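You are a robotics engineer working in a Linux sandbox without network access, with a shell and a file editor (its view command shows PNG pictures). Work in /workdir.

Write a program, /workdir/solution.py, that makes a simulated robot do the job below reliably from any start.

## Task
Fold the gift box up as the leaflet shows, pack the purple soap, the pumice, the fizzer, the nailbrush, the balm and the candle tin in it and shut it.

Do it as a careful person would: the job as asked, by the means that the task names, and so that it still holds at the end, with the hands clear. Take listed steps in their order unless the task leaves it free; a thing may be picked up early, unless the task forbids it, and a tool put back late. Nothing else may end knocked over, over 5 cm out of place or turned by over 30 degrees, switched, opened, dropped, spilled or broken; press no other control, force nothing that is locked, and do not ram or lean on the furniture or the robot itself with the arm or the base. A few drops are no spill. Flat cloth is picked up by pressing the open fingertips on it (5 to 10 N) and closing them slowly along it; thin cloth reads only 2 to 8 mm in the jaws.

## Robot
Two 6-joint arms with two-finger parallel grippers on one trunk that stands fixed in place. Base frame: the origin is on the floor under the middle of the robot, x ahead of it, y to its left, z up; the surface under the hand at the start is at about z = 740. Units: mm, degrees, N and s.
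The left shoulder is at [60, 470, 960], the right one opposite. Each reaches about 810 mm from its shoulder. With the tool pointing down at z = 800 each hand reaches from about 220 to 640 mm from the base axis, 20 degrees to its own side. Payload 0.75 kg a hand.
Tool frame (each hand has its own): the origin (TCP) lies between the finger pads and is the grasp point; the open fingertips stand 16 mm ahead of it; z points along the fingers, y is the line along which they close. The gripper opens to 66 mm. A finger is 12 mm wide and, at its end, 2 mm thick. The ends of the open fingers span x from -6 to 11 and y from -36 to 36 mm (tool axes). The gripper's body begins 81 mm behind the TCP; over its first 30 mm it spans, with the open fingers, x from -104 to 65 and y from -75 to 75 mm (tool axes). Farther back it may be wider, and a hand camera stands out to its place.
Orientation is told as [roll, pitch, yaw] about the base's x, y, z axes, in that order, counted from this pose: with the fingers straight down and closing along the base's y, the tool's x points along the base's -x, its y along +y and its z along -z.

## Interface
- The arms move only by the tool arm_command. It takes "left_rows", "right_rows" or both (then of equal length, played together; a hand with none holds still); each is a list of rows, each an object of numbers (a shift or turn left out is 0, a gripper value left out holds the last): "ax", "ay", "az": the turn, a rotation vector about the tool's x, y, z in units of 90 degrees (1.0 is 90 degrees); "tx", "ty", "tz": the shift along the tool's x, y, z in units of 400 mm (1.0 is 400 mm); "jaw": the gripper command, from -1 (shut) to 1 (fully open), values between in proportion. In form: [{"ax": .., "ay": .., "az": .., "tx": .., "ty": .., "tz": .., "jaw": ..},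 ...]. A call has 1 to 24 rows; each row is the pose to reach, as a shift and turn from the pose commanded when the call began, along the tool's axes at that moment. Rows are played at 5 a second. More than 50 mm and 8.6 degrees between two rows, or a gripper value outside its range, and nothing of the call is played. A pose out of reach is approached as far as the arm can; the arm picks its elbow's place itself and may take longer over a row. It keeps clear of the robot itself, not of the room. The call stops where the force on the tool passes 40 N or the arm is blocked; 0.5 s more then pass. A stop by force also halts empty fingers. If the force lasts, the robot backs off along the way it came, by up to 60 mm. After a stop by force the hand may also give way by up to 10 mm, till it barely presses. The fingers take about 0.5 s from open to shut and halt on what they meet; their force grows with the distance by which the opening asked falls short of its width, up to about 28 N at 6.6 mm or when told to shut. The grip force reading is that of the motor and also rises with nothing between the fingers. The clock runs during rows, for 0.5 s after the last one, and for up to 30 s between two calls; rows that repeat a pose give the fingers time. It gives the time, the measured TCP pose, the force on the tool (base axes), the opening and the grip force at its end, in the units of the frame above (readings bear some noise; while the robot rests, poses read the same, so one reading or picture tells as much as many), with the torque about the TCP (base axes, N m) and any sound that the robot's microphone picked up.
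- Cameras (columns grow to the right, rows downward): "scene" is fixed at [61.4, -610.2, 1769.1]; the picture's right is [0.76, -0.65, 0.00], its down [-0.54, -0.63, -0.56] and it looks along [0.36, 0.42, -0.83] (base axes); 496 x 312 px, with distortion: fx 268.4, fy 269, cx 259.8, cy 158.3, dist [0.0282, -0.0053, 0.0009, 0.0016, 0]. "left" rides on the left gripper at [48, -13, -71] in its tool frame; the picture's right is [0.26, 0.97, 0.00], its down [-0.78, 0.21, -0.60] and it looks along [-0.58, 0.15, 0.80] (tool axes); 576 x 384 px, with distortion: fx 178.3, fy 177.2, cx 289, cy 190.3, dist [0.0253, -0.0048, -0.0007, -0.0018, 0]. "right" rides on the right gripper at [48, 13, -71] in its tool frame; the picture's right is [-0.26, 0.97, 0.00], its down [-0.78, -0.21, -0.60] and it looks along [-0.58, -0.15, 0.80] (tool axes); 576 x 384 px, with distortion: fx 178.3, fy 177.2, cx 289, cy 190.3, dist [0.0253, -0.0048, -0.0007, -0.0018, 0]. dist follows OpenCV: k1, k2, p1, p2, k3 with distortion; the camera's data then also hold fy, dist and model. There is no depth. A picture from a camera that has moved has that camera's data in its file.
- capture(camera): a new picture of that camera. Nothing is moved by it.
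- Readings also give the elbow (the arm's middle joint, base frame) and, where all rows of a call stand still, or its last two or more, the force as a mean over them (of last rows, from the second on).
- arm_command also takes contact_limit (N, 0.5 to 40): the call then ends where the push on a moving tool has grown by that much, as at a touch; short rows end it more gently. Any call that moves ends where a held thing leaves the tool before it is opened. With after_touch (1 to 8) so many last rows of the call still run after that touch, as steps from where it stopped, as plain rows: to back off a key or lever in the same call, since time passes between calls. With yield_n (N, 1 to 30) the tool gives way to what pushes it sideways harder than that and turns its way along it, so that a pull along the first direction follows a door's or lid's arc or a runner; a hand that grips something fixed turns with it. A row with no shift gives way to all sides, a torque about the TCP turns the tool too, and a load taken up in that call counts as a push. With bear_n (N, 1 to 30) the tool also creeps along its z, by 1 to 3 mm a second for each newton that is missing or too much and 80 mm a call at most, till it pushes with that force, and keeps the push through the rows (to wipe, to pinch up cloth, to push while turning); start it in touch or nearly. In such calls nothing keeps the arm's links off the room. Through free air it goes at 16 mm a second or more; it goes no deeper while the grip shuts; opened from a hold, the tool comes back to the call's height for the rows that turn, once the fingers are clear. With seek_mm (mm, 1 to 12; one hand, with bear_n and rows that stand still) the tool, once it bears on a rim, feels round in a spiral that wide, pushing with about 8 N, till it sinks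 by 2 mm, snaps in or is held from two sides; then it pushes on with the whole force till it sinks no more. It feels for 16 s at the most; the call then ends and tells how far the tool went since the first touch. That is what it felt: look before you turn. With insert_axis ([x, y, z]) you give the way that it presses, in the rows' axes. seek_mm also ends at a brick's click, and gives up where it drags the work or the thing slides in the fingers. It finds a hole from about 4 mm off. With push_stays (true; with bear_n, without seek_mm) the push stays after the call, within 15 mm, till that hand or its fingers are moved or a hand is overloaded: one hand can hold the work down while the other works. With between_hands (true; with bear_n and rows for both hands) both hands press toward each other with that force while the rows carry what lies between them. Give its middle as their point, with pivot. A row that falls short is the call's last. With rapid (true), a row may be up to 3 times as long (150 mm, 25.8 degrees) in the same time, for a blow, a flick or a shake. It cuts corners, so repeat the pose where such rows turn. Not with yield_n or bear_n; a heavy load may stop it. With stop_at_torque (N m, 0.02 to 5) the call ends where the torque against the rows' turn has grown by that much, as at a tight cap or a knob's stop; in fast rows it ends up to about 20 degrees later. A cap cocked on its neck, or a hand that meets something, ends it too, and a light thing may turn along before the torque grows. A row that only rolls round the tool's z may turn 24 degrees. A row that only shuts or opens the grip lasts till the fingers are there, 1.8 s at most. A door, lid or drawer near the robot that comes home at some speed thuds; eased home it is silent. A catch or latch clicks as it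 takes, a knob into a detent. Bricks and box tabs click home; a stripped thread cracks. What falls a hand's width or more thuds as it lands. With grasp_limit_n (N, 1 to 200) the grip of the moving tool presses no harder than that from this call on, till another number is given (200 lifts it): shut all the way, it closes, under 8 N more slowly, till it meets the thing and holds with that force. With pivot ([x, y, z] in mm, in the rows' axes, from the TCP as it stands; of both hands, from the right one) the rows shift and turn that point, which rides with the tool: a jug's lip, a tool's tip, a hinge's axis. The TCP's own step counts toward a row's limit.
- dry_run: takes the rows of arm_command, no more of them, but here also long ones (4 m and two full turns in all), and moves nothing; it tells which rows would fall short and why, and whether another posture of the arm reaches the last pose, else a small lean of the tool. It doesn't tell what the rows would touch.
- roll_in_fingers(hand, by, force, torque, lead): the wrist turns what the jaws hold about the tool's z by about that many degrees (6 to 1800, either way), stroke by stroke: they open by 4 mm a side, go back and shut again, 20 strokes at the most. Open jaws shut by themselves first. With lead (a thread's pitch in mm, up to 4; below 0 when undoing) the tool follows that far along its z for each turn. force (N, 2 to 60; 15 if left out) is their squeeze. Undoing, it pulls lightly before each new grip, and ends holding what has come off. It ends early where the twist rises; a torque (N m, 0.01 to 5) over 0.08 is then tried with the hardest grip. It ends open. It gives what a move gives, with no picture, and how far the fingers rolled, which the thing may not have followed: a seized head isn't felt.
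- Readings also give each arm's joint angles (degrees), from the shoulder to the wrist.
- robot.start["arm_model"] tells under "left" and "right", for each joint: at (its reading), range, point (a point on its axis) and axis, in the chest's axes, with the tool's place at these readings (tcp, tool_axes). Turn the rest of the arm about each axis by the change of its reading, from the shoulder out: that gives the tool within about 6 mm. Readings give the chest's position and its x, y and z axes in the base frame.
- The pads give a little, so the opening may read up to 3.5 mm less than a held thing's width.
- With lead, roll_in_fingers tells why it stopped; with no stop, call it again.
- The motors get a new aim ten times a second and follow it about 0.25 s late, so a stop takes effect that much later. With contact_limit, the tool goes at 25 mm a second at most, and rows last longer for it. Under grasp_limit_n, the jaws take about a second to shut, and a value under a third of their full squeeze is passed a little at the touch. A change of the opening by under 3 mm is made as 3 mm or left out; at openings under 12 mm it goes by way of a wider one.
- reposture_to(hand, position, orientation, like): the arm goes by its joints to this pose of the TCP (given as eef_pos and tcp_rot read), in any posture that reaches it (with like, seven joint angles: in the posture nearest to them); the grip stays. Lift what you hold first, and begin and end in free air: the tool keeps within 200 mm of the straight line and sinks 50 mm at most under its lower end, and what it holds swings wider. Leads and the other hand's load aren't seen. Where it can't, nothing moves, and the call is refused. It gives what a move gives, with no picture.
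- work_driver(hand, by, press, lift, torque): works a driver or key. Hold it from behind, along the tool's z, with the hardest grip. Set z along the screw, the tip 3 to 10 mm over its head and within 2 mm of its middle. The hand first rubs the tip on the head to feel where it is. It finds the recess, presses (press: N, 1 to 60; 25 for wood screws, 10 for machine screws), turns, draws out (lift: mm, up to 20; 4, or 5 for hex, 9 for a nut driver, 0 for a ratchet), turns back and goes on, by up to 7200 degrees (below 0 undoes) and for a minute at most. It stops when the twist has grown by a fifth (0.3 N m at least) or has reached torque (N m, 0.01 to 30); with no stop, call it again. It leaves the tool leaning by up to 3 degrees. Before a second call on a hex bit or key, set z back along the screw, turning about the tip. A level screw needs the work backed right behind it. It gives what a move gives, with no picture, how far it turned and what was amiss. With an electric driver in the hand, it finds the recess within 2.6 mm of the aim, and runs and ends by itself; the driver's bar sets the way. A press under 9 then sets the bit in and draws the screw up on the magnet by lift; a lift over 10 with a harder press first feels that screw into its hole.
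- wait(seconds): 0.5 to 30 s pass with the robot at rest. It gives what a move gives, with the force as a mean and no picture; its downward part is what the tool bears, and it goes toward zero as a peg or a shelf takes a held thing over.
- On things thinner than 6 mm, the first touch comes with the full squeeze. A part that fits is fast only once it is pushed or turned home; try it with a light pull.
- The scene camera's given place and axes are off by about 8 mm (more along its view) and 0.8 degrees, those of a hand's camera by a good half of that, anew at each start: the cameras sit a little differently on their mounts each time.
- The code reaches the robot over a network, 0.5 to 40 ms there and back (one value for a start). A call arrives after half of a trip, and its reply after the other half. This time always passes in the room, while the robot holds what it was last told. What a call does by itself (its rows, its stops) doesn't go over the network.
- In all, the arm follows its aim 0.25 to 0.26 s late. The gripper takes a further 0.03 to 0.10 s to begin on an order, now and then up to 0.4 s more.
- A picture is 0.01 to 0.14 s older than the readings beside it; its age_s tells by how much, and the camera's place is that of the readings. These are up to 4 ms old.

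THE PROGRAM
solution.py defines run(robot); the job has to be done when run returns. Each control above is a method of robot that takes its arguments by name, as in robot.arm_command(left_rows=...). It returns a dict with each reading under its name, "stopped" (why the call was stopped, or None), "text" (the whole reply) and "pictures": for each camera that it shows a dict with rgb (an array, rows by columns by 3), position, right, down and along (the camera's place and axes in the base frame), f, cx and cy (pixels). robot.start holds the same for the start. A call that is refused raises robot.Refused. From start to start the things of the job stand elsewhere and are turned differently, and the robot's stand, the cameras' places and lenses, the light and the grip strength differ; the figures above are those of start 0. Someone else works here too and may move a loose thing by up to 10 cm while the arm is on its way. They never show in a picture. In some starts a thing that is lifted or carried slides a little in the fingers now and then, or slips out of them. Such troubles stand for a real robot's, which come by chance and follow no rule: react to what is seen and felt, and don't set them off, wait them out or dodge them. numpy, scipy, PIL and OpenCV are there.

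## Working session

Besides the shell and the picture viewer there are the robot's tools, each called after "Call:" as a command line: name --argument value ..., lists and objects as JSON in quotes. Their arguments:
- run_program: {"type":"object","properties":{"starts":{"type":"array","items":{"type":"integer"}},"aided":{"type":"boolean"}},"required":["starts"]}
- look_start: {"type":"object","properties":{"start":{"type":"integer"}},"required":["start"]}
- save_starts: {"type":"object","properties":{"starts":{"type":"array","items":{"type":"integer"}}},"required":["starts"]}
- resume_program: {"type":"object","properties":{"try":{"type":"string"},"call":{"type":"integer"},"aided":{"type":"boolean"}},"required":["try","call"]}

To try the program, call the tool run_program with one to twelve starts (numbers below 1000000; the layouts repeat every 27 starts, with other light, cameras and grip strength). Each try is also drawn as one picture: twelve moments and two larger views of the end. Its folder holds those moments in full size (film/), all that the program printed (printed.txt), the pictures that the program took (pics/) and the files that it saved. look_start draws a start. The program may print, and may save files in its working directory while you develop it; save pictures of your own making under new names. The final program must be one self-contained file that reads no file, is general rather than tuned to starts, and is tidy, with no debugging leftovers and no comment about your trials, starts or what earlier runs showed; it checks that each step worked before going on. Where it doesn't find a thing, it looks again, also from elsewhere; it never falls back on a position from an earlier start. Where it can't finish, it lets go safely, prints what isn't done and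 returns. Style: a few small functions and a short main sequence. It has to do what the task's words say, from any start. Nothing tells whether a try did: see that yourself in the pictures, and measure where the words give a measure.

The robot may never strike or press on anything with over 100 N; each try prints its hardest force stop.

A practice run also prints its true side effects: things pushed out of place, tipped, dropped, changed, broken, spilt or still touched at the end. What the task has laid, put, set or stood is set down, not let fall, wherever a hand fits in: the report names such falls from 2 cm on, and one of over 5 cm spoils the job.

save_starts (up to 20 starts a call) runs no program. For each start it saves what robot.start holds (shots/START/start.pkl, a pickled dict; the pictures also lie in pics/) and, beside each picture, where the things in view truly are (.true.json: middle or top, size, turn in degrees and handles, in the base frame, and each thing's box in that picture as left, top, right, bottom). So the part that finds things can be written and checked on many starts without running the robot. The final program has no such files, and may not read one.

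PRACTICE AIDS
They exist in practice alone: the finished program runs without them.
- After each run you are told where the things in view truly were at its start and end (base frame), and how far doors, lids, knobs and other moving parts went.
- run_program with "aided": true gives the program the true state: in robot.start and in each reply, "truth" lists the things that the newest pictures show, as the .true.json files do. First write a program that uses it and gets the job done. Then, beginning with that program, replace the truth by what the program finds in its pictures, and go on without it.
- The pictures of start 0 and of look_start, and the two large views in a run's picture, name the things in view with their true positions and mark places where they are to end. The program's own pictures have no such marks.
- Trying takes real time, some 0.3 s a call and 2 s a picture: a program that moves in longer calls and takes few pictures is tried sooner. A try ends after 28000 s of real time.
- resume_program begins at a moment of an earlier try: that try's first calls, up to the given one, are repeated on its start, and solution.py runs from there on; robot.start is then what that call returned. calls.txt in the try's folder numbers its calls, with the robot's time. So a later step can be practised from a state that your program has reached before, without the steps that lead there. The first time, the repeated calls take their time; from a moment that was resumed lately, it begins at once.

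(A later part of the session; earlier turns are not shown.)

Call:
run_program --starts '[401,403,405,407,409,411,413,415,417,419,421,423]'

```text
start 401: the program ran to its end; ended at 1412 s after 814 calls; force stops 0; side effects: none; picture: runs/088_start401/film.png
truly, at the start (base frame, mm): gift box middle [393.0, -47.0, 741.0], turned 14.0 degrees; purple soap middle [537.0, 235.0, 750.0], turned -164.0 degrees; gift box inside top [392.0, -46.0, 743.0], turned 14.0 degrees; pumice middle [439.0, 488.0, 750.0], turned -139.0 degrees; fizzer middle [634.0, -313.0, 749.0], turned 151.0 degrees; nailbrush middle [547.0, -304.0, 751.0], turned 4.0 degrees; balm middle [486.0, 337.0, 749.0], turned -56.0 degrees; candle tin middle [662.0, -427.0, 749.0], turned -30.0 degrees; gift box lid middle [338.0, 176.0, 741.0], turned to 0.0 degrees (shut 90.0, open 0.0); gift box right lid wing middle [436.0, 203.0, 741.0], turned to 0.0 degrees (shut 90.0, open 0.0); gift box back wall middle [365.0, 67.0, 741.0], turned to -0.0 degrees (shut 90.0, open 0.0); gift box right back ear middle [474.0, 93.0, 741.0], turned to 0.0 degrees (shut 90.0, open 0.0); gift box lid flap middle [313.0, 280.0, 741.0], turned to 0.0 degrees (shut 90.0, open 0.0); gift box left lid wing middle [238.0, 155.0, 741.0], turned to 0.0 degrees (shut 90.0, open 0.0); gift box left back ear middle [256.0, 40.0, 741.0], turned to 0.0 degrees (shut 90.0, open 0.0); gift box right side middle [502.0, -20.0, 741.0], turned to 0.0 degrees (shut 90.0, open 0.0)
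truly, at the end (base frame, mm): gift box inside top [412.0, 10.0, 743.0], turned -10.0 degrees; gift box wall top middle [395.0, -79.0, 793.0], turned to 86.1 degrees (shut 90.0, open 0.0); gift box front wall middle [395.0, -82.0, 767.0], turned to 89.5 degrees (shut 90.0, open 0.0); gift box lid flap middle [397.0, -71.0, 770.0], turned to 86.7 degrees (shut 90.0, open 0.0)
truly, parts that move: gift box lid turns from 90 (shut) to 0 (open) degrees: 0 at the start, -1.2 to 93.1 on the way, 93.1 at the end; gift box right lid wing turns from 90 (shut) to 0 (open) degrees: 0 at the start, 0 to 159 on the way, 91.9 at the end; gift box back wall turns from 90 (shut) to 0 (open) degrees: -0 at the start, -0.6 to 87.6 on the way, 87.6 at the end; gift box right back ear turns from 90 (shut) to 0 (open) degrees: 0 at the start, -30.5 to 153.6 on the way, 89.4 at the end; gift box lid flap turns from 90 (shut) to 0 (open) degrees: 0 at the start, 0 to 139.8 on the way, 86.7 at the end; gift box left lid wing turns from 90 (shut) to 0 (open) degrees: 0 at the start, 0 to 157.8 on the way, 90.2 at the end; gift box left back ear turns from 90 (shut) to 0 (open) degrees: 0 at the start, -41.1 to 152.2 on the way, 89.4 at the end; gift box right side turns from 90 (shut) to 0 (open) degrees: 0 at the start, 0 to 149.4 on the way, 89 at the end
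Mishap: stopped in row 1 (right hand): the held thing left the tool; the commanded pose is now the measured one
Mishap: stopped in row 6 (right hand): the held thing left the tool; the commanded pose is now the measured one

start 403: the program ran to its end; ended at 1415 s after 808 calls; force stops 0; side effects: none; picture: runs/088_start403/film.png
truly, at the start (base frame, mm): gift box middle [416.0, -7.0, 741.0], turned 18.0 degrees; purple soap middle [675.0, 417.0, 750.0], turned -86.0 degrees; gift box inside top [416.0, -5.0, 743.0], turned 18.0 degrees; pumice middle [538.0, 305.0, 750.0], turned -53.0 degrees; fizzer middle [347.0, -353.0, 749.0], turned 145.0 degrees; nailbrush middle [657.0, -403.0, 751.0], turned -157.0 degrees; balm middle [478.0, 441.0, 749.0], turned -140.0 degrees; candle tin middle [480.0, -314.0, 749.0], turned 41.0 degrees; gift box left front ear middle [347.0, -154.0, 741.0], turned to -0.0 degrees (shut 90.0, open 0.0); gift box wall top middle [462.0, -146.0, 741.0], turned to -0.0 degrees (shut 90.0, open 0.0); gift box inner wall middle [471.0, -173.0, 741.0], turned to -0.0 degrees (shut 90.0, open 0.0); gift box front wall middle [453.0, -118.0, 741.0], turned to -0.0 degrees (shut 90.0, open 0.0); gift box left side middle [310.0, -42.0, 741.0], turned to 0.0 degrees (shut 90.0, open 0.0); gift box back wall middle [380.0, 104.0, 741.0], turned to -0.0 degrees (shut 90.0, open 0.0); gift box left back ear middle [273.0, 69.0, 741.0], turned to 0.0 degrees (shut 90.0, open 0.0); gift box lid middle [345.0, 211.0, 741.0], turned to 0.0 degrees (shut 90.0, open 0.0)
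truly, at the end (base frame, mm): gift box back wall middle [419.0, 98.0, 767.0], turned to 87.7 degrees (shut 90.0, open 0.0); gift box wall top middle [385.0, -80.0, 793.0], turned to 83.8 degrees (shut 90.0, open 0.0); gift box front wall middle [385.0, -83.0, 767.0], turned to 89.5 degrees (shut 90.0, open 0.0); gift box inner wall middle [386.0, -76.0, 768.0], turned to 95.3 degrees (shut 90.0, open 0.0)
truly, parts that move: gift box left front ear turns from 90 (shut) to 0 (open) degrees: -0 at the start, -45.5 to 152.9 on the way, 89.6 at the end; gift box wall top turns from 90 (shut) to 0 (open) degrees: -0 at the start, -0.5 to 85.6 on the way, 83.8 at the end; gift box inner wall turns from 90 (shut) to 0 (open) degrees: -0 at the start, -0 to 133.1 on the way, 95.3 at the end; gift box front wall turns from 90 (shut) to 0 (open) degrees: -0 at the start, -0.2 to 90.6 on the way, 89.5 at the end; gift box left side turns from 90 (shut) to 0 (open) degrees: 0 at the start, 0 to 153.7 on the way, 89.4 at the end; gift box back wall turns from 90 (shut) to 0 (open) degrees: -0 at the start, -0.5 to 87.7 on the way, 87.7 at the end; gift box left back ear turns from 90 (shut) to 0 (open) degrees: 0 at the start, -45.9 to 152.8 on the way, 89.5 at the end; gift box lid turns from 90 (shut) to 0 (open) degrees: 0 at the start, -1.3 to 94.5 on the way, 94.5 at the end
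Mishap: stopped in row 1 (left hand): the held thing left the tool; the commanded pose is now the measured one

start 405: the program ran to its end; ended at 1347 s after 747 calls; force stops 0; side effects: none; picture: runs/088_start405/film.png
truly, at the start (base frame, mm): gift box middle [390.0, 13.0, 741.0], turned 12.0 degrees; purple soap middle [550.0, 255.0, 750.0], turned 81.0 degrees; gift box inside top [389.0, 14.0, 743.0], turned 12.0 degrees; pumice middle [572.0, 496.0, 750.0], turned 145.0 degrees; fizzer middle [681.0, -171.0, 749.0], turned 29.0 degrees; nailbrush middle [674.0, -369.0, 751.0], turned 100.0 degrees; balm middle [423.0, 543.0, 749.0], turned 128.0 degrees; candle tin middle [529.0, -372.0, 749.0], turned -107.0 degrees; gift box left front ear middle [304.0, -126.0, 741.0], turned to -0.0 degrees (shut 90.0, open 0.0); gift box front wall middle [414.0, -102.0, 741.0], turned to -0.0 degrees (shut 90.0, open 0.0); gift box wall top middle [420.0, -130.0, 741.0], turned to -0.0 degrees (shut 90.0, open 0.0); gift box left side middle [280.0, -11.0, 741.0], turned to 0.0 degrees (shut 90.0, open 0.0); gift box inner wall middle [426.0, -158.0, 741.0], turned to 0.0 degrees (shut 90.0, open 0.0); gift box lid middle [342.0, 237.0, 741.0], turned to 0.0 degrees (shut 90.0, open 0.0); gift box back wall middle [365.0, 127.0, 741.0], turned to -0.0 degrees (shut 90.0, open 0.0); gift box right lid wing middle [441.0, 261.0, 741.0], turned to 0.0 degrees (shut 90.0, open 0.0)
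truly, at the end (base frame, mm): gift box middle [408.0, -2.0, 741.0], turned -12.0 degrees; gift box wall top middle [390.0, -89.0, 793.0], turned to 87.5 degrees (shut 90.0, open 0.0); gift box back wall middle [427.0, 89.0, 767.0], turned to 87.6 degrees (shut 90.0, open 0.0); gift box front wall middle [390.0, -92.0, 767.0], turned to 89.4 degrees (shut 90.0, open 0.0); gift box inner wall middle [391.0, -85.0, 768.0], turned to 91.7 degrees (shut 90.0, open 0.0)
truly, parts that move: gift box left front ear turns from 90 (shut) to 0 (open) degrees: -0 at the start, -49.7 to 153.6 on the way, 89.6 at the end; gift box front wall turns from 90 (shut) to 0 (open) degrees: -0 at the start, -0.2 to 90.6 on the way, 89.4 at the end; gift box wall top turns from 90 (shut) to 0 (open) degrees: -0 at the start, -0.3 to 89.9 on the way, 87.5 at the end; gift box left side turns from 90 (shut) to 0 (open) degrees: 0 at the start, 0 to 154.9 on the way, 89.1 at the end; gift box inner wall turns from 90 (shut) to 0 (open) degrees: 0 at the start, 0 to 133 on the way, 91.7 at the end; gift box lid turns from 90 (shut) to 0 (open) degrees: 0 at the start, -1.3 to 93.9 on the way, 93.9 at the end; gift box back wall turns from 90 (shut) to 0 (open) degrees: -0 at the start, -0.5 to 87.6 on the way, 87.6 at the end; gift box right lid wing turns from 90 (shut) to 0 (open) degrees: 0 at the start, 0 to 160.5 on the way, 88 at the end

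start 407: the program ran to its end; ended at 1313 s after 737 calls; force stops 0; side effects: none; picture: runs/088_start407/film.png
truly, at the start (base frame, mm): gift box middle [474.0, -18.0, 741.0], turned 4.0 degrees; purple soap middle [344.0, 392.0, 750.0], turned -41.0 degrees; gift box inside top [474.0, -16.0, 743.0], turned 4.0 degrees; pumice middle [665.0, 307.0, 750.0], turned -17.0 degrees; fizzer middle [360.0, -296.0, 749.0], turned 33.0 degrees; nailbrush middle [480.0, -372.0, 751.0], turned -58.0 degrees; balm middle [708.0, 427.0, 749.0], turned -127.0 degrees; candle tin middle [495.0, -525.0, 749.0], turned 144.0 degrees; gift box left front ear middle [370.0, -142.0, 741.0], turned to -0.0 degrees (shut 90.0, open 0.0); gift box left back ear middle [355.0, 92.0, 741.0], turned to 0.0 degrees (shut 90.0, open 0.0); gift box left lid wing middle [357.0, 208.0, 741.0], turned to 0.0 degrees (shut 90.0, open 0.0); gift box left side middle [362.0, -25.0, 741.0], turned to 0.0 degrees (shut 90.0, open 0.0); gift box back wall middle [467.0, 99.0, 741.0], turned to -0.0 degrees (shut 90.0, open 0.0); gift box lid middle [459.0, 211.0, 741.0], turned to 0.0 degrees (shut 90.0, open 0.0); gift box front wall middle [482.0, -135.0, 741.0], turned to -0.0 degrees (shut 90.0, open 0.0); gift box wall top middle [484.0, -164.0, 741.0], turned to -0.0 degrees (shut 90.0, open 0.0)
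truly, at the end (base frame, mm): gift box wall top middle [392.0, -87.0, 793.0], turned to 86.6 degrees (shut 90.0, open 0.0); gift box front wall middle [391.0, -90.0, 767.0], turned to 89.4 degrees (shut 90.0, open 0.0); gift box back wall middle [425.0, 91.0, 767.0], turned to 87.8 degrees (shut 90.0, open 0.0); gift box inner wall middle [393.0, -83.0, 768.0], turned to 92.6 degrees (shut 90.0, open 0.0)
truly, parts that move: gift box left front ear turns from 90 (shut) to 0 (open) degrees: -0 at the start, -39.7 to 152.4 on the way, 89.6 at the end; gift box left back ear turns from 90 (shut) to 0 (open) degrees: 0 at the start, -40 to 152.5 on the way, 89.8 at the end; gift box left lid wing turns from 90 (shut) to 0 (open) degrees: 0 at the start, 0 to 158.8 on the way, 91.1 at the end; gift box left side turns from 90 (shut) to 0 (open) degrees: 0 at the start, 0 to 151.9 on the way, 89.1 at the end; gift box back wall turns from 90 (shut) to 0 (open) degrees: -0 at the start, -0.4 to 87.8 on the way, 87.8 at the end; gift box lid turns from 90 (shut) to 0 (open) degrees: 0 at the start, -1.1 to 94.3 on the way, 94.3 at the end; gift box front wall turns from 90 (shut) to 0 (open) degrees: -0 at the start, -0.2 to 90.6 on the way, 89.4 at the end; gift box wall top turns from 90 (shut) to 0 (open) degrees: -0 at the start, -0.3 to 88.8 on the way, 86.6 at the end

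start 409: the program ran to its end; ended at 1528 s after 864 calls; force stops 0; side effects: none; picture: runs/088_start409/film.png
truly, at the start (base frame, mm): gift box middle [451.0, -92.0, 741.0], turned 4.0 degrees; purple soap middle [583.0, 232.0, 750.0], turned 117.0 degrees; gift box inside top [450.0, -90.0, 743.0], turned 4.0 degrees; pumice middle [561.0, 407.0, 750.0], turned 126.0 degrees; fizzer middle [314.0, -347.0, 749.0], turned 27.0 degrees; nailbrush middle [443.0, -407.0, 751.0], turned 15.0 degrees; balm middle [476.0, 361.0, 749.0], turned -48.0 degrees; candle tin middle [617.0, -345.0, 749.0], turned -87.0 degrees; gift box left front ear middle [347.0, -217.0, 741.0], turned to -0.0 degrees (shut 90.0, open 0.0); gift box left side middle [339.0, -99.0, 741.0], turned to 0.0 degrees (shut 90.0, open 0.0); gift box front wall middle [459.0, -209.0, 741.0], turned to -0.0 degrees (shut 90.0, open 0.0); gift box wall top middle [461.0, -237.0, 741.0], turned to -0.0 degrees (shut 90.0, open 0.0); gift box inner wall middle [463.0, -266.0, 741.0], turned to 0.0 degrees (shut 90.0, open 0.0); gift box left lid wing middle [333.0, 133.0, 741.0], turned to 0.0 degrees (shut 90.0, open 0.0); gift box lid middle [435.0, 137.0, 741.0], turned to 0.0 degrees (shut 90.0, open 0.0); gift box left back ear middle [331.0, 17.0, 741.0], turned to 0.0 degrees (shut 90.0, open 0.0)
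truly, at the end (base frame, mm): gift box middle [412.0, -4.0, 741.0], turned -10.0 degrees; gift box wall top middle [397.0, -91.0, 793.0], turned to 88.1 degrees (shut 90.0, open 0.0); gift box front wall middle [397.0, -94.0, 767.0], turned to 89.4 degrees (shut 90.0, open 0.0); gift box back wall middle [427.0, 88.0, 767.0], turned to 88.1 degrees (shut 90.0, open 0.0); gift box inner wall middle [398.0, -87.0, 768.0], turned to 91.1 degrees (shut 90.0, open 0.0)
truly, parts that move: gift box left front ear turns from 90 (shut) to 0 (open) degrees: -0 at the start, -48.7 to 153.6 on the way, 89.6 at the end; gift box left side turns from 90 (shut) to 0 (open) degrees: 0 at the start, 0 to 154.6 on the way, 89.2 at the end; gift box front wall turns from 90 (shut) to 0 (open) degrees: -0 at the start, -0.3 to 90.6 on the way, 89.4 at the end; gift box wall top turns from 90 (shut) to 0 (open) degrees: -0 at the start, -0 to 90 on the way, 88.1 at the end; gift box inner wall turns from 90 (shut) to 0 (open) degrees: 0 at the start, 0 to 133.1 on the way, 91.1 at the end; gift box left lid wing turns from 90 (shut) to 0 (open) degrees: 0 at the start, 0 to 160.1 on the way, 92.3 at the end; gift box lid turns from 90 (shut) to 0 (open) degrees: 0 at the start, -2.1 to 94.1 on the way, 94.1 at the end; gift box left back ear turns from 90 (shut) to 0 (open) degrees: 0 at the start, -49 to 153.2 on the way, 89.5 at the end

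start 411: the program ran to its end; ended at 1352 s after 765 calls; force stops 0; side effects: none; picture: runs/088_start411/film.png
truly, at the start (base frame, mm): gift box middle [431.0, -90.0, 741.0], turned 8.0 degrees; purple soap middle [423.0, 447.0, 750.0], turned -131.0 degrees; gift box inside top [431.0, -88.0, 743.0], turned 8.0 degrees; pumice middle [649.0, 425.0, 750.0], turned 123.0 degrees; fizzer middle [434.0, -394.0, 749.0], turned 21.0 degrees; nailbrush middle [367.0, -473.0, 751.0], turned -153.0 degrees; balm middle [597.0, 263.0, 749.0], turned -100.0 degrees; candle tin middle [525.0, -358.0, 749.0], turned 70.0 degrees; gift box left front ear middle [336.0, -221.0, 741.0], turned to -0.0 degrees (shut 90.0, open 0.0); gift box left lid wing middle [298.0, 127.0, 741.0], turned to 0.0 degrees (shut 90.0, open 0.0); gift box front wall middle [447.0, -206.0, 741.0], turned to -0.0 degrees (shut 90.0, open 0.0); gift box wall top middle [451.0, -234.0, 741.0], turned to -0.0 degrees (shut 90.0, open 0.0); gift box lid middle [399.0, 137.0, 741.0], turned to 0.0 degrees (shut 90.0, open 0.0); gift box inner wall middle [455.0, -263.0, 741.0], turned to 0.0 degrees (shut 90.0, open 0.0); gift box left side middle [320.0, -105.0, 741.0], turned to 0.0 degrees (shut 90.0, open 0.0); gift box left back ear middle [304.0, 11.0, 741.0], turned to 0.0 degrees (shut 90.0, open 0.0)
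truly, at the end (base frame, mm): gift box inside top [405.0, 7.0, 743.0], turned -10.0 degrees; gift box wall top middle [389.0, -82.0, 793.0], turned to 86.0 degrees (shut 90.0, open 0.0); gift box back wall middle [421.0, 96.0, 767.0], turned to 87.7 degrees (shut 90.0, open 0.0); gift box front wall middle [388.0, -86.0, 767.0], turned to 89.5 degrees (shut 90.0, open 0.0); gift box inner wall middle [390.0, -79.0, 768.0], turned to 93.2 degrees (shut 90.0, open 0.0)
truly, parts that move: gift box left front ear turns from 90 (shut) to 0 (open) degrees: -0 at the start, -42.7 to 153.4 on the way, 89.6 at the end; gift box left lid wing turns from 90 (shut) to 0 (open) degrees: 0 at the start, 0 to 159.4 on the way, 92.2 at the end; gift box front wall turns from 90 (shut) to 0 (open) degrees: -0 at the start, -0.2 to 90.6 on the way, 89.5 at the end; gift box wall top turns from 90 (shut) to 0 (open) degrees: -0 at the start, -0.1 to 87.6 on the way, 86 at the end; gift box lid turns from 90 (shut) to 0 (open) degrees: 0 at the start, -1.3 to 94.5 on the way, 94.5 at the end; gift box inner wall turns from 90 (shut) to 0 (open) degrees: 0 at the start, -0.1 to 130.5 on the way, 93.2 at the end; gift box left side turns from 90 (shut) to 0 (open) degrees: 0 at the start, 0 to 152.8 on the way, 89.4 at the end; gift box left back ear turns from 90 (shut) to 0 (open) degrees: 0 at the start, -43.1 to 153.1 on the way, 89.5 at the end

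start 413: the program ran to its end; ended at 1406 s after 790 calls; force stops 0; side effects: none; picture: runs/088_start413/film.png
truly, at the start (base frame, mm): gift box middle [459.0, -48.0, 741.0], turned 27.0 degrees; purple soap middle [461.0, 441.0, 750.0], turned 102.0 degrees; gift box inside top [458.0, -46.0, 743.0], turned 27.0 degrees; pumice middle [591.0, 338.0, 750.0], turned -29.0 degrees; fizzer middle [519.0, -495.0, 749.0], turned 116.0 degrees; nailbrush middle [466.0, -408.0, 751.0], turned -141.0 degrees; balm middle [655.0, 230.0, 749.0], turned 14.0 degrees; candle tin middle [591.0, -310.0, 749.0], turned -25.0 degrees; gift box lid middle [357.0, 157.0, 741.0], turned to -0.0 degrees (shut 90.0, open 0.0); gift box back wall middle [407.0, 57.0, 741.0], turned to -0.0 degrees (shut 90.0, open 0.0); gift box left lid wing middle [264.0, 114.0, 741.0], turned to 0.0 degrees (shut 90.0, open 0.0); gift box left back ear middle [307.0, 6.0, 741.0], turned to 0.0 degrees (shut 90.0, open 0.0); gift box left front ear middle [412.0, -203.0, 741.0], turned to -0.0 degrees (shut 90.0, open 0.0); gift box right lid wing middle [446.0, 206.0, 741.0], turned to 0.0 degrees (shut 90.0, open 0.0); gift box lid flap middle [309.0, 253.0, 741.0], turned to 0.0 degrees (shut 90.0, open 0.0); gift box left side middle [359.0, -98.0, 741.0], turned to 0.0 degrees (shut 90.0, open 0.0)
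truly, at the end (base frame, mm): gift box middle [409.0, 7.0, 741.0], turned -12.0 degrees; gift box wall top middle [391.0, -79.0, 793.0], turned to 86.8 degrees (shut 90.0, open 0.0); gift box front wall middle [390.0, -83.0, 767.0], turned to 89.4 degrees (shut 90.0, open 0.0); gift box inner wall middle [392.0, -76.0, 768.0], turned to 92.4 degrees (shut 90.0, open 0.0); gift box back wall middle [427.0, 98.0, 767.0], turned to 88.0 degrees (shut 90.0, open 0.0)
truly, parts that move: gift box lid turns from 90 (shut) to 0 (open) degrees: -0 at the start, -1.3 to 94.1 on the way, 94.1 at the end; gift box back wall turns from 90 (shut) to 0 (open) degrees: -0 at the start, -0.7 to 88 on the way, 88 at the end; gift box left lid wing turns from 90 (shut) to 0 (open) degrees: 0 at the start, 0 to 157.3 on the way, 89.3 at the end; gift box left back ear turns from 90 (shut) to 0 (open) degrees: 0 at the start, -39.8 to 153 on the way, 89.5 at the end; gift box left front ear turns from 90 (shut) to 0 (open) degrees: -0 at the start, -39.5 to 153.7 on the way, 89.6 at the end; gift box right lid wing turns from 90 (shut) to 0 (open) degrees: 0 at the start, 0 to 160.2 on the way, 88 at the end; gift box lid flap turns from 90 (shut) to 0 (open) degrees: 0 at the start, 0 to 141.1 on the way, 85.7 at the end; gift box left side turns from 90 (shut) to 0 (open) degrees: 0 at the start, 0 to 151.9 on the way, 89.1 at the end
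Mishap: the candle tin is not held well

start 415: the program ran to its end; ended at 1430 s after 814 calls; force stops 1, the hardest at 40 N; side effects: none; picture: runs/088_start415/film.png
truly, at the start (base frame, mm): gift box middle [456.0, -89.0, 741.0], turned 8.0 degrees; purple soap middle [501.0, 372.0, 750.0], turned -156.0 degrees; gift box inside top [456.0, -87.0, 743.0], turned 8.0 degrees; pumice middle [488.0, 516.0, 750.0], turned 12.0 degrees; fizzer middle [604.0, -409.0, 749.0], turned 9.0 degrees; nailbrush middle [362.0, -338.0, 751.0], turned 94.0 degrees; balm middle [638.0, 374.0, 749.0], turned 152.0 degrees; candle tin middle [643.0, -306.0, 749.0], turned -129.0 degrees; gift box left front ear middle [361.0, -221.0, 741.0], turned to -0.0 degrees (shut 90.0, open 0.0); gift box left side middle [345.0, -104.0, 741.0], turned to 0.0 degrees (shut 90.0, open 0.0); gift box left lid wing middle [324.0, 128.0, 741.0], turned to 0.0 degrees (shut 90.0, open 0.0); gift box front wall middle [472.0, -205.0, 741.0], turned to -0.0 degrees (shut 90.0, open 0.0); gift box wall top middle [476.0, -234.0, 741.0], turned to -0.0 degrees (shut 90.0, open 0.0); gift box lid middle [425.0, 138.0, 741.0], turned to 0.0 degrees (shut 90.0, open 0.0); gift box left back ear middle [330.0, 12.0, 741.0], turned to 0.0 degrees (shut 90.0, open 0.0); gift box inner wall middle [480.0, -262.0, 741.0], turned to 0.0 degrees (shut 90.0, open 0.0)
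truly, at the end (base frame, mm): gift box inside top [416.0, 2.0, 743.0], turned -9.0 degrees; gift box wall top middle [402.0, -87.0, 793.0], turned to 83.8 degrees (shut 90.0, open 0.0); gift box front wall middle [401.0, -90.0, 767.0], turned to 89.5 degrees (shut 90.0, open 0.0); gift box back wall middle [430.0, 92.0, 767.0], turned to 88.7 degrees (shut 90.0, open 0.0); gift box inner wall middle [403.0, -83.0, 768.0], turned to 95.3 degrees (shut 90.0, open 0.0)
truly, parts that move: gift box left front ear turns from 90 (shut) to 0 (open) degrees: -0 at the start, -45.4 to 153.4 on the way, 89.6 at the end; gift box left side turns from 90 (shut) to 0 (open) degrees: 0 at the start, 0 to 153.7 on the way, 89.5 at the end; gift box left lid wing turns from 90 (shut) to 0 (open) degrees: 0 at the start, 0 to 159.3 on the way, 89.8 at the end; gift box front wall turns from 90 (shut) to 0 (open) degrees: -0 at the start, -0.2 to 90.6 on the way, 89.5 at the end; gift box wall top turns from 90 (shut) to 0 (open) degrees: -0 at the start, -0.1 to 85.8 on the way, 83.8 at the end; gift box lid turns from 90 (shut) to 0 (open) degrees: 0 at the start, -1.3 to 93.5 on the way, 93.5 at the end; gift box left back ear turns from 90 (shut) to 0 (open) degrees: 0 at the start, -45.8 to 152.5 on the way, 89.5 at the end; gift box inner wall turns from 90 (shut) to 0 (open) degrees: 0 at the start, 0 to 129.5 on the way, 95.3 at the end
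Mishap: the candle tin is not held well
Mishap: stopped in row 3 (right hand): the force on the tool passed its limit at 40 N (the readings are from after the stop); the commanded pose is now the measured one

start 417: the program ran to its end; ended at 1370 s after 775 calls; force stops 0; side effects: none; picture: runs/088_start417/film.png
truly, at the start (base frame, mm): gift box middle [421.0, -205.0, 741.0], turned 5.0 degrees; purple soap middle [631.0, 183.0, 750.0], turned 120.0 degrees; gift box inside top [421.0, -204.0, 743.0], turned 5.0 degrees; pumice middle [346.0, 228.0, 750.0], turned -105.0 degrees; fizzer middle [316.0, -410.0, 749.0], turned 91.0 degrees; nailbrush middle [387.0, -510.0, 751.0], turned -133.0 degrees; balm middle [587.0, 279.0, 749.0], turned -103.0 degrees; candle tin middle [580.0, -466.0, 749.0], turned 105.0 degrees; gift box front wall middle [432.0, -322.0, 741.0], turned to -0.0 degrees (shut 90.0, open 0.0); gift box wall top middle [435.0, -351.0, 741.0], turned to -0.0 degrees (shut 90.0, open 0.0); gift box left front ear middle [321.0, -333.0, 741.0], turned to -0.0 degrees (shut 90.0, open 0.0); gift box inner wall middle [438.0, -379.0, 741.0], turned to 0.0 degrees (shut 90.0, open 0.0); gift box left side middle [309.0, -216.0, 741.0], turned to 0.0 degrees (shut 90.0, open 0.0); gift box right front ear middle [544.0, -312.0, 741.0], turned to -0.0 degrees (shut 90.0, open 0.0); gift box right side middle [533.0, -195.0, 741.0], turned to 0.0 degrees (shut 90.0, open 0.0); gift box back wall middle [410.0, -89.0, 741.0], turned to -0.0 degrees (shut 90.0, open 0.0)
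truly, at the end (base frame, mm): gift box middle [409.0, 1.0, 741.0], turned -11.0 degrees; gift box wall top middle [392.0, -86.0, 793.0], turned to 84.9 degrees (shut 90.0, open 0.0); gift box back wall middle [426.0, 92.0, 767.0], turned to 87.6 degrees (shut 90.0, open 0.0); gift box front wall middle [392.0, -89.0, 767.0], turned to 89.5 degrees (shut 90.0, open 0.0); gift box inner wall middle [393.0, -82.0, 768.0], turned to 94.2 degrees (shut 90.0, open 0.0)
truly, parts that move: gift box front wall turns from 90 (shut) to 0 (open) degrees: -0 at the start, -0.2 to 90.6 on the way, 89.5 at the end; gift box wall top turns from 90 (shut) to 0 (open) degrees: -0 at the start, -0.1 to 86.6 on the way, 84.9 at the end; gift box left front ear turns from 90 (shut) to 0 (open) degrees: -0 at the start, -46.5 to 153.5 on the way, 89.6 at the end; gift box inner wall turns from 90 (shut) to 0 (open) degrees: 0 at the start, 0 to 130.2 on the way, 94.2 at the end; gift box left side turns from 90 (shut) to 0 (open) degrees: 0 at the start, 0 to 153.9 on the way, 89 at the end; gift box right front ear turns from 90 (shut) to 0 (open) degrees: -0 at the start, -30.3 to 153.4 on the way, 89.6 at the end; gift box right side turns from 90 (shut) to 0 (open) degrees: 0 at the start, 0 to 149.5 on the way, 88.9 at the end; gift box back wall turns from 90 (shut) to 0 (open) degrees: -0 at the start, -1.1 to 87.6 on the way, 87.6 at the end

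start 419: the program ran to its end; ended at 1455 s after 844 calls; force stops 0; side effects: none; picture: runs/088_start419/film.png
truly, at the start (base frame, mm): gift box middle [427.0, -56.0, 741.0], turned 8.0 degrees; purple soap middle [297.0, 384.0, 750.0], turned 118.0 degrees; gift box inside top [427.0, -54.0, 743.0], turned 8.0 degrees; pumice middle [411.0, 369.0, 750.0], turned -48.0 degrees; fizzer middle [341.0, -481.0, 749.0], turned -84.0 degrees; nailbrush middle [382.0, -339.0, 751.0], turned 42.0 degrees; balm middle [575.0, 379.0, 749.0], turned -65.0 degrees; candle tin middle [643.0, -281.0, 749.0], turned -161.0 degrees; gift box left side middle [316.0, -73.0, 741.0], turned to 0.0 degrees (shut 90.0, open 0.0); gift box left front ear middle [333.0, -189.0, 741.0], turned to -0.0 degrees (shut 90.0, open 0.0); gift box left lid wing middle [292.0, 159.0, 741.0], turned to 0.0 degrees (shut 90.0, open 0.0); gift box lid middle [393.0, 171.0, 741.0], turned to 0.0 degrees (shut 90.0, open 0.0); gift box front wall middle [444.0, -172.0, 741.0], turned to -0.0 degrees (shut 90.0, open 0.0); gift box left back ear middle [299.0, 43.0, 741.0], turned to 0.0 degrees (shut 90.0, open 0.0); gift box wall top middle [448.0, -201.0, 741.0], turned to -0.0 degrees (shut 90.0, open 0.0); gift box back wall middle [410.0, 60.0, 741.0], turned to -0.0 degrees (shut 90.0, open 0.0)
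truly, at the end (base frame, mm): gift box wall top middle [391.0, -80.0, 793.0], turned to 85.1 degrees (shut 90.0, open 0.0); gift box back wall middle [420.0, 99.0, 767.0], turned to 87.6 degrees (shut 90.0, open 0.0); gift box front wall middle [391.0, -84.0, 767.0], turned to 89.5 degrees (shut 90.0, open 0.0); gift box inner wall middle [392.0, -76.0, 768.0], turned to 94.1 degrees (shut 90.0, open 0.0)
truly, parts that move: gift box left side turns from 90 (shut) to 0 (open) degrees: 0 at the start, 0 to 153.5 on the way, 89 at the end; gift box left front ear turns from 90 (shut) to 0 (open) degrees: -0 at the start, -44.9 to 153.3 on the way, 89.6 at the end; gift box left lid wing turns from 90 (shut) to 0 (open) degrees: 0 at the start, 0 to 158.5 on the way, 91.4 at the end; gift box lid turns from 90 (shut) to 0 (open) degrees: 0 at the start, -1.8 to 94 on the way, 94 at the end; gift box front wall turns from 90 (shut) to 0 (open) degrees: -0 at the start, -0.2 to 90.6 on the way, 89.5 at the end; gift box left back ear turns from 90 (shut) to 0 (open) degrees: 0 at the start, -45.3 to 152.3 on the way, 89.4 at the end; gift box wall top turns from 90 (shut) to 0 (open) degrees: -0 at the start, -0.1 to 87 on the way, 85.1 at the end; gift box back wall turns from 90 (shut) to 0 (open) degrees: -0 at the start, -1 to 87.6 on the way, 87.6 at the end
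Mishap: stopped in row 6 (left hand): the held thing left the tool; the commanded pose is now the measured one
Mishap: the lid did not stay up
Mishap: stopped in row 3 (right hand): the held thing left the tool; the commanded pose is now the measured one

start 421: the program ran to its end; ended at 1435 s after 819 calls; force stops 1, the hardest at 40 N; side effects: none; picture: runs/088_start421/film.png
truly, at the start (base frame, mm): gift box middle [425.0, -152.0, 741.0], turned 23.0 degrees; purple soap middle [484.0, 399.0, 750.0], turned -2.0 degrees; gift box inside top [424.0, -151.0, 743.0], turned 23.0 degrees; pumice middle [498.0, 288.0, 750.0], turned 104.0 degrees; fizzer middle [677.0, -356.0, 749.0], turned -52.0 degrees; nailbrush middle [473.0, -489.0, 751.0], turned -177.0 degrees; balm middle [684.0, 323.0, 749.0], turned 10.0 degrees; candle tin middle [587.0, -465.0, 749.0], turned 33.0 degrees; gift box lid middle [336.0, 59.0, 741.0], turned to 0.0 degrees (shut 90.0, open 0.0); gift box right lid wing middle [429.0, 102.0, 741.0], turned to 0.0 degrees (shut 90.0, open 0.0); gift box lid flap middle [295.0, 158.0, 741.0], turned to 0.0 degrees (shut 90.0, open 0.0); gift box left lid wing middle [241.0, 23.0, 741.0], turned to 0.0 degrees (shut 90.0, open 0.0); gift box back wall middle [380.0, -44.0, 741.0], turned to -0.0 degrees (shut 90.0, open 0.0); gift box right back ear middle [483.0, -1.0, 741.0], turned to 0.0 degrees (shut 90.0, open 0.0); gift box left back ear middle [276.0, -88.0, 741.0], turned to 0.0 degrees (shut 90.0, open 0.0); gift box right side middle [528.0, -109.0, 741.0], turned to 0.0 degrees (shut 90.0, open 0.0)
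truly, at the end (base frame, mm): gift box wall top middle [407.0, -82.0, 793.0], turned to 86.1 degrees (shut 90.0, open 0.0); gift box front wall middle [407.0, -86.0, 767.0], turned to 89.5 degrees (shut 90.0, open 0.0); gift box inner wall middle [408.0, -78.0, 768.0], turned to 93.0 degrees (shut 90.0, open 0.0); gift box back wall middle [435.0, 97.0, 767.0], turned to 88.1 degrees (shut 90.0, open 0.0)
truly, parts that move: gift box lid turns from 90 (shut) to 0 (open) degrees: 0 at the start, -1.2 to 94 on the way, 94 at the end; gift box right lid wing turns from 90 (shut) to 0 (open) degrees: 0 at the start, 0 to 158.8 on the way, 90.1 at the end; gift box lid flap turns from 90 (shut) to 0 (open) degrees: 0 at the start, 0 to 140 on the way, 85.8 at the end; gift box left lid wing turns from 90 (shut) to 0 (open) degrees: 0 at the start, 0 to 160.4 on the way, 92.8 at the end; gift box back wall turns from 90 (shut) to 0 (open) degrees: -0 at the start, -0.6 to 88.1 on the way, 88.1 at the end; gift box right back ear turns from 90 (shut) to 0 (open) degrees: 0 at the start, -30 to 154.9 on the way, 89.7 at the end; gift box left back ear turns from 90 (shut) to 0 (open) degrees: 0 at the start, -43.9 to 152.6 on the way, 89.5 at the end; gift box right side turns from 90 (shut) to 0 (open) degrees: 0 at the start, 0 to 149.3 on the way, 89 at the end
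Mishap: stopped in row 8 (left hand): the force on the tool passed its limit at 40 N (the readings are from after the stop); the commanded pose is now the measured one
Mishap: the fizzer is not held well

start 423: the program ran to its end; ended at 1489 s after 836 calls; force stops 0; side effects: none; picture: runs/088_start423/film.png
truly, at the start (base frame, mm): gift box middle [355.0, -141.0, 741.0], turned -26.0 degrees; purple soap middle [362.0, 283.0, 750.0], turned 112.0 degrees; gift box inside top [356.0, -139.0, 743.0], turned -26.0 degrees; pumice middle [413.0, 460.0, 750.0], turned -154.0 degrees; fizzer middle [421.0, -385.0, 749.0], turned -157.0 degrees; nailbrush middle [686.0, -296.0, 751.0], turned -33.0 degrees; balm middle [444.0, 265.0, 749.0], turned 26.0 degrees; candle tin middle [540.0, -451.0, 749.0], turned -148.0 degrees; gift box left lid wing middle [367.0, 113.0, 741.0], turned to 0.0 degrees (shut 90.0, open 0.0); gift box left back ear middle [307.0, 14.0, 741.0], turned to 0.0 degrees (shut 90.0, open 0.0); gift box lid middle [457.0, 65.0, 741.0], turned to 0.0 degrees (shut 90.0, open 0.0); gift box back wall middle [407.0, -35.0, 741.0], turned to -0.0 degrees (shut 90.0, open 0.0); gift box right front ear middle [404.0, -296.0, 741.0], turned to -0.0 degrees (shut 90.0, open 0.0); gift box lid flap middle [504.0, 161.0, 741.0], turned to 0.0 degrees (shut 90.0, open 0.0); gift box front wall middle [303.0, -246.0, 741.0], turned to -0.0 degrees (shut 90.0, open 0.0); gift box wall top middle [291.0, -272.0, 741.0], turned to -0.0 degrees (shut 90.0, open 0.0)
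truly, at the end (base frame, mm): gift box inside top [415.0, 3.0, 743.0], turned -10.0 degrees; gift box left back ear middle [373.0, 99.0, 767.0], turned to 89.4 degrees (shut 90.0, open 0.0); gift box back wall middle [431.0, 93.0, 767.0], turned to 87.6 degrees (shut 90.0, open 0.0); gift box lid middle [416.0, 8.0, 790.0], turned to 93.8 degrees (shut 90.0, open 0.0); gift box left lid wing middle [335.0, 20.0, 770.0], turned to 92.1 degrees (shut 90.0, open 0.0); gift box left side middle [329.0, 17.0, 767.0], turned to 89.6 degrees (shut 90.0, open 0.0)
truly, parts that move: gift box left lid wing turns from 90 (shut) to 0 (open) degrees: 0 at the start, 0 to 159.7 on the way, 92.1 at the end; gift box left back ear turns from 90 (shut) to 0 (open) degrees: 0 at the start, -44 to 151.8 on the way, 89.4 at the end; gift box lid turns from 90 (shut) to 0 (open) degrees: 0 at the start, -0.2 to 93.8 on the way, 93.8 at the end; gift box back wall turns from 90 (shut) to 0 (open) degrees: -0 at the start, -0.6 to 87.6 on the way, 87.6 at the end; gift box right front ear turns from 90 (shut) to 0 (open) degrees: -0 at the start, -31.2 to 153.2 on the way, 89.6 at the end; gift box lid flap turns from 90 (shut) to 0 (open) degrees: 0 at the start, 0 to 141 on the way, 86 at the end; gift box front wall turns from 90 (shut) to 0 (open) degrees: -0 at the start, -0.2 to 90.6 on the way, 89.5 at the end; gift box wall top turns from 90 (shut) to 0 (open) degrees: -0 at the start, -0 to 92.9 on the way, 79.4 at the end
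```

```bash
cd /workdir && ls runs/088_start401 runs/088_start401/film && for d in runs/088_*; do echo $d; cat $d/printed.txt; done
```

```text
runs/088_start401:
calls.txt
film
film.png
pics
printed.txt
solution.py

runs/088_start401/film:
00_0s.png
01_38s.png
02_102s.png
03_144s.png
04_232s.png
05_323s.png
06_505s.png
07_709s.png
08_875s.png
09_1025s.png
10_1269s.png
11_1412s.png
runs/088_start401
Mishap: stopped in row 1 (right hand): the held thing left the tool; the commanded pose is now the measured one
Mishap: stopped in row 6 (right hand): the held thing left the tool; the commanded pose is now the measured one
runs/088_start403
Mishap: stopped in row 1 (left hand): the held thing left the tool; the commanded pose is now the measured one
runs/088_start405
runs/088_start407
runs/088_start409
runs/088_start411
runs/088_start413
Mishap: the candle tin is not held well
runs/088_start415
Mishap: the candle tin is not held well
Mishap: stopped in row 3 (right hand): the force on the tool passed its limit at 40 N (the readings are from after the stop); the commanded pose is now the measured one
runs/088_start417
runs/088_start419
Mishap: stopped in row 6 (left hand): the held thing left the tool; the commanded pose is now the measured one
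Mishap: the lid did not stay up
Mishap: stopped in row 3 (right hand): the held thing left the tool; the commanded pose is now the measured one
runs/088_start421
Mishap: stopped in row 8 (left hand): the force on the tool passed its limit at 40 N (the readings are from after the stop); the commanded pose is now the measured one
Mishap: the fizzer is not held well
runs/088_start423
```

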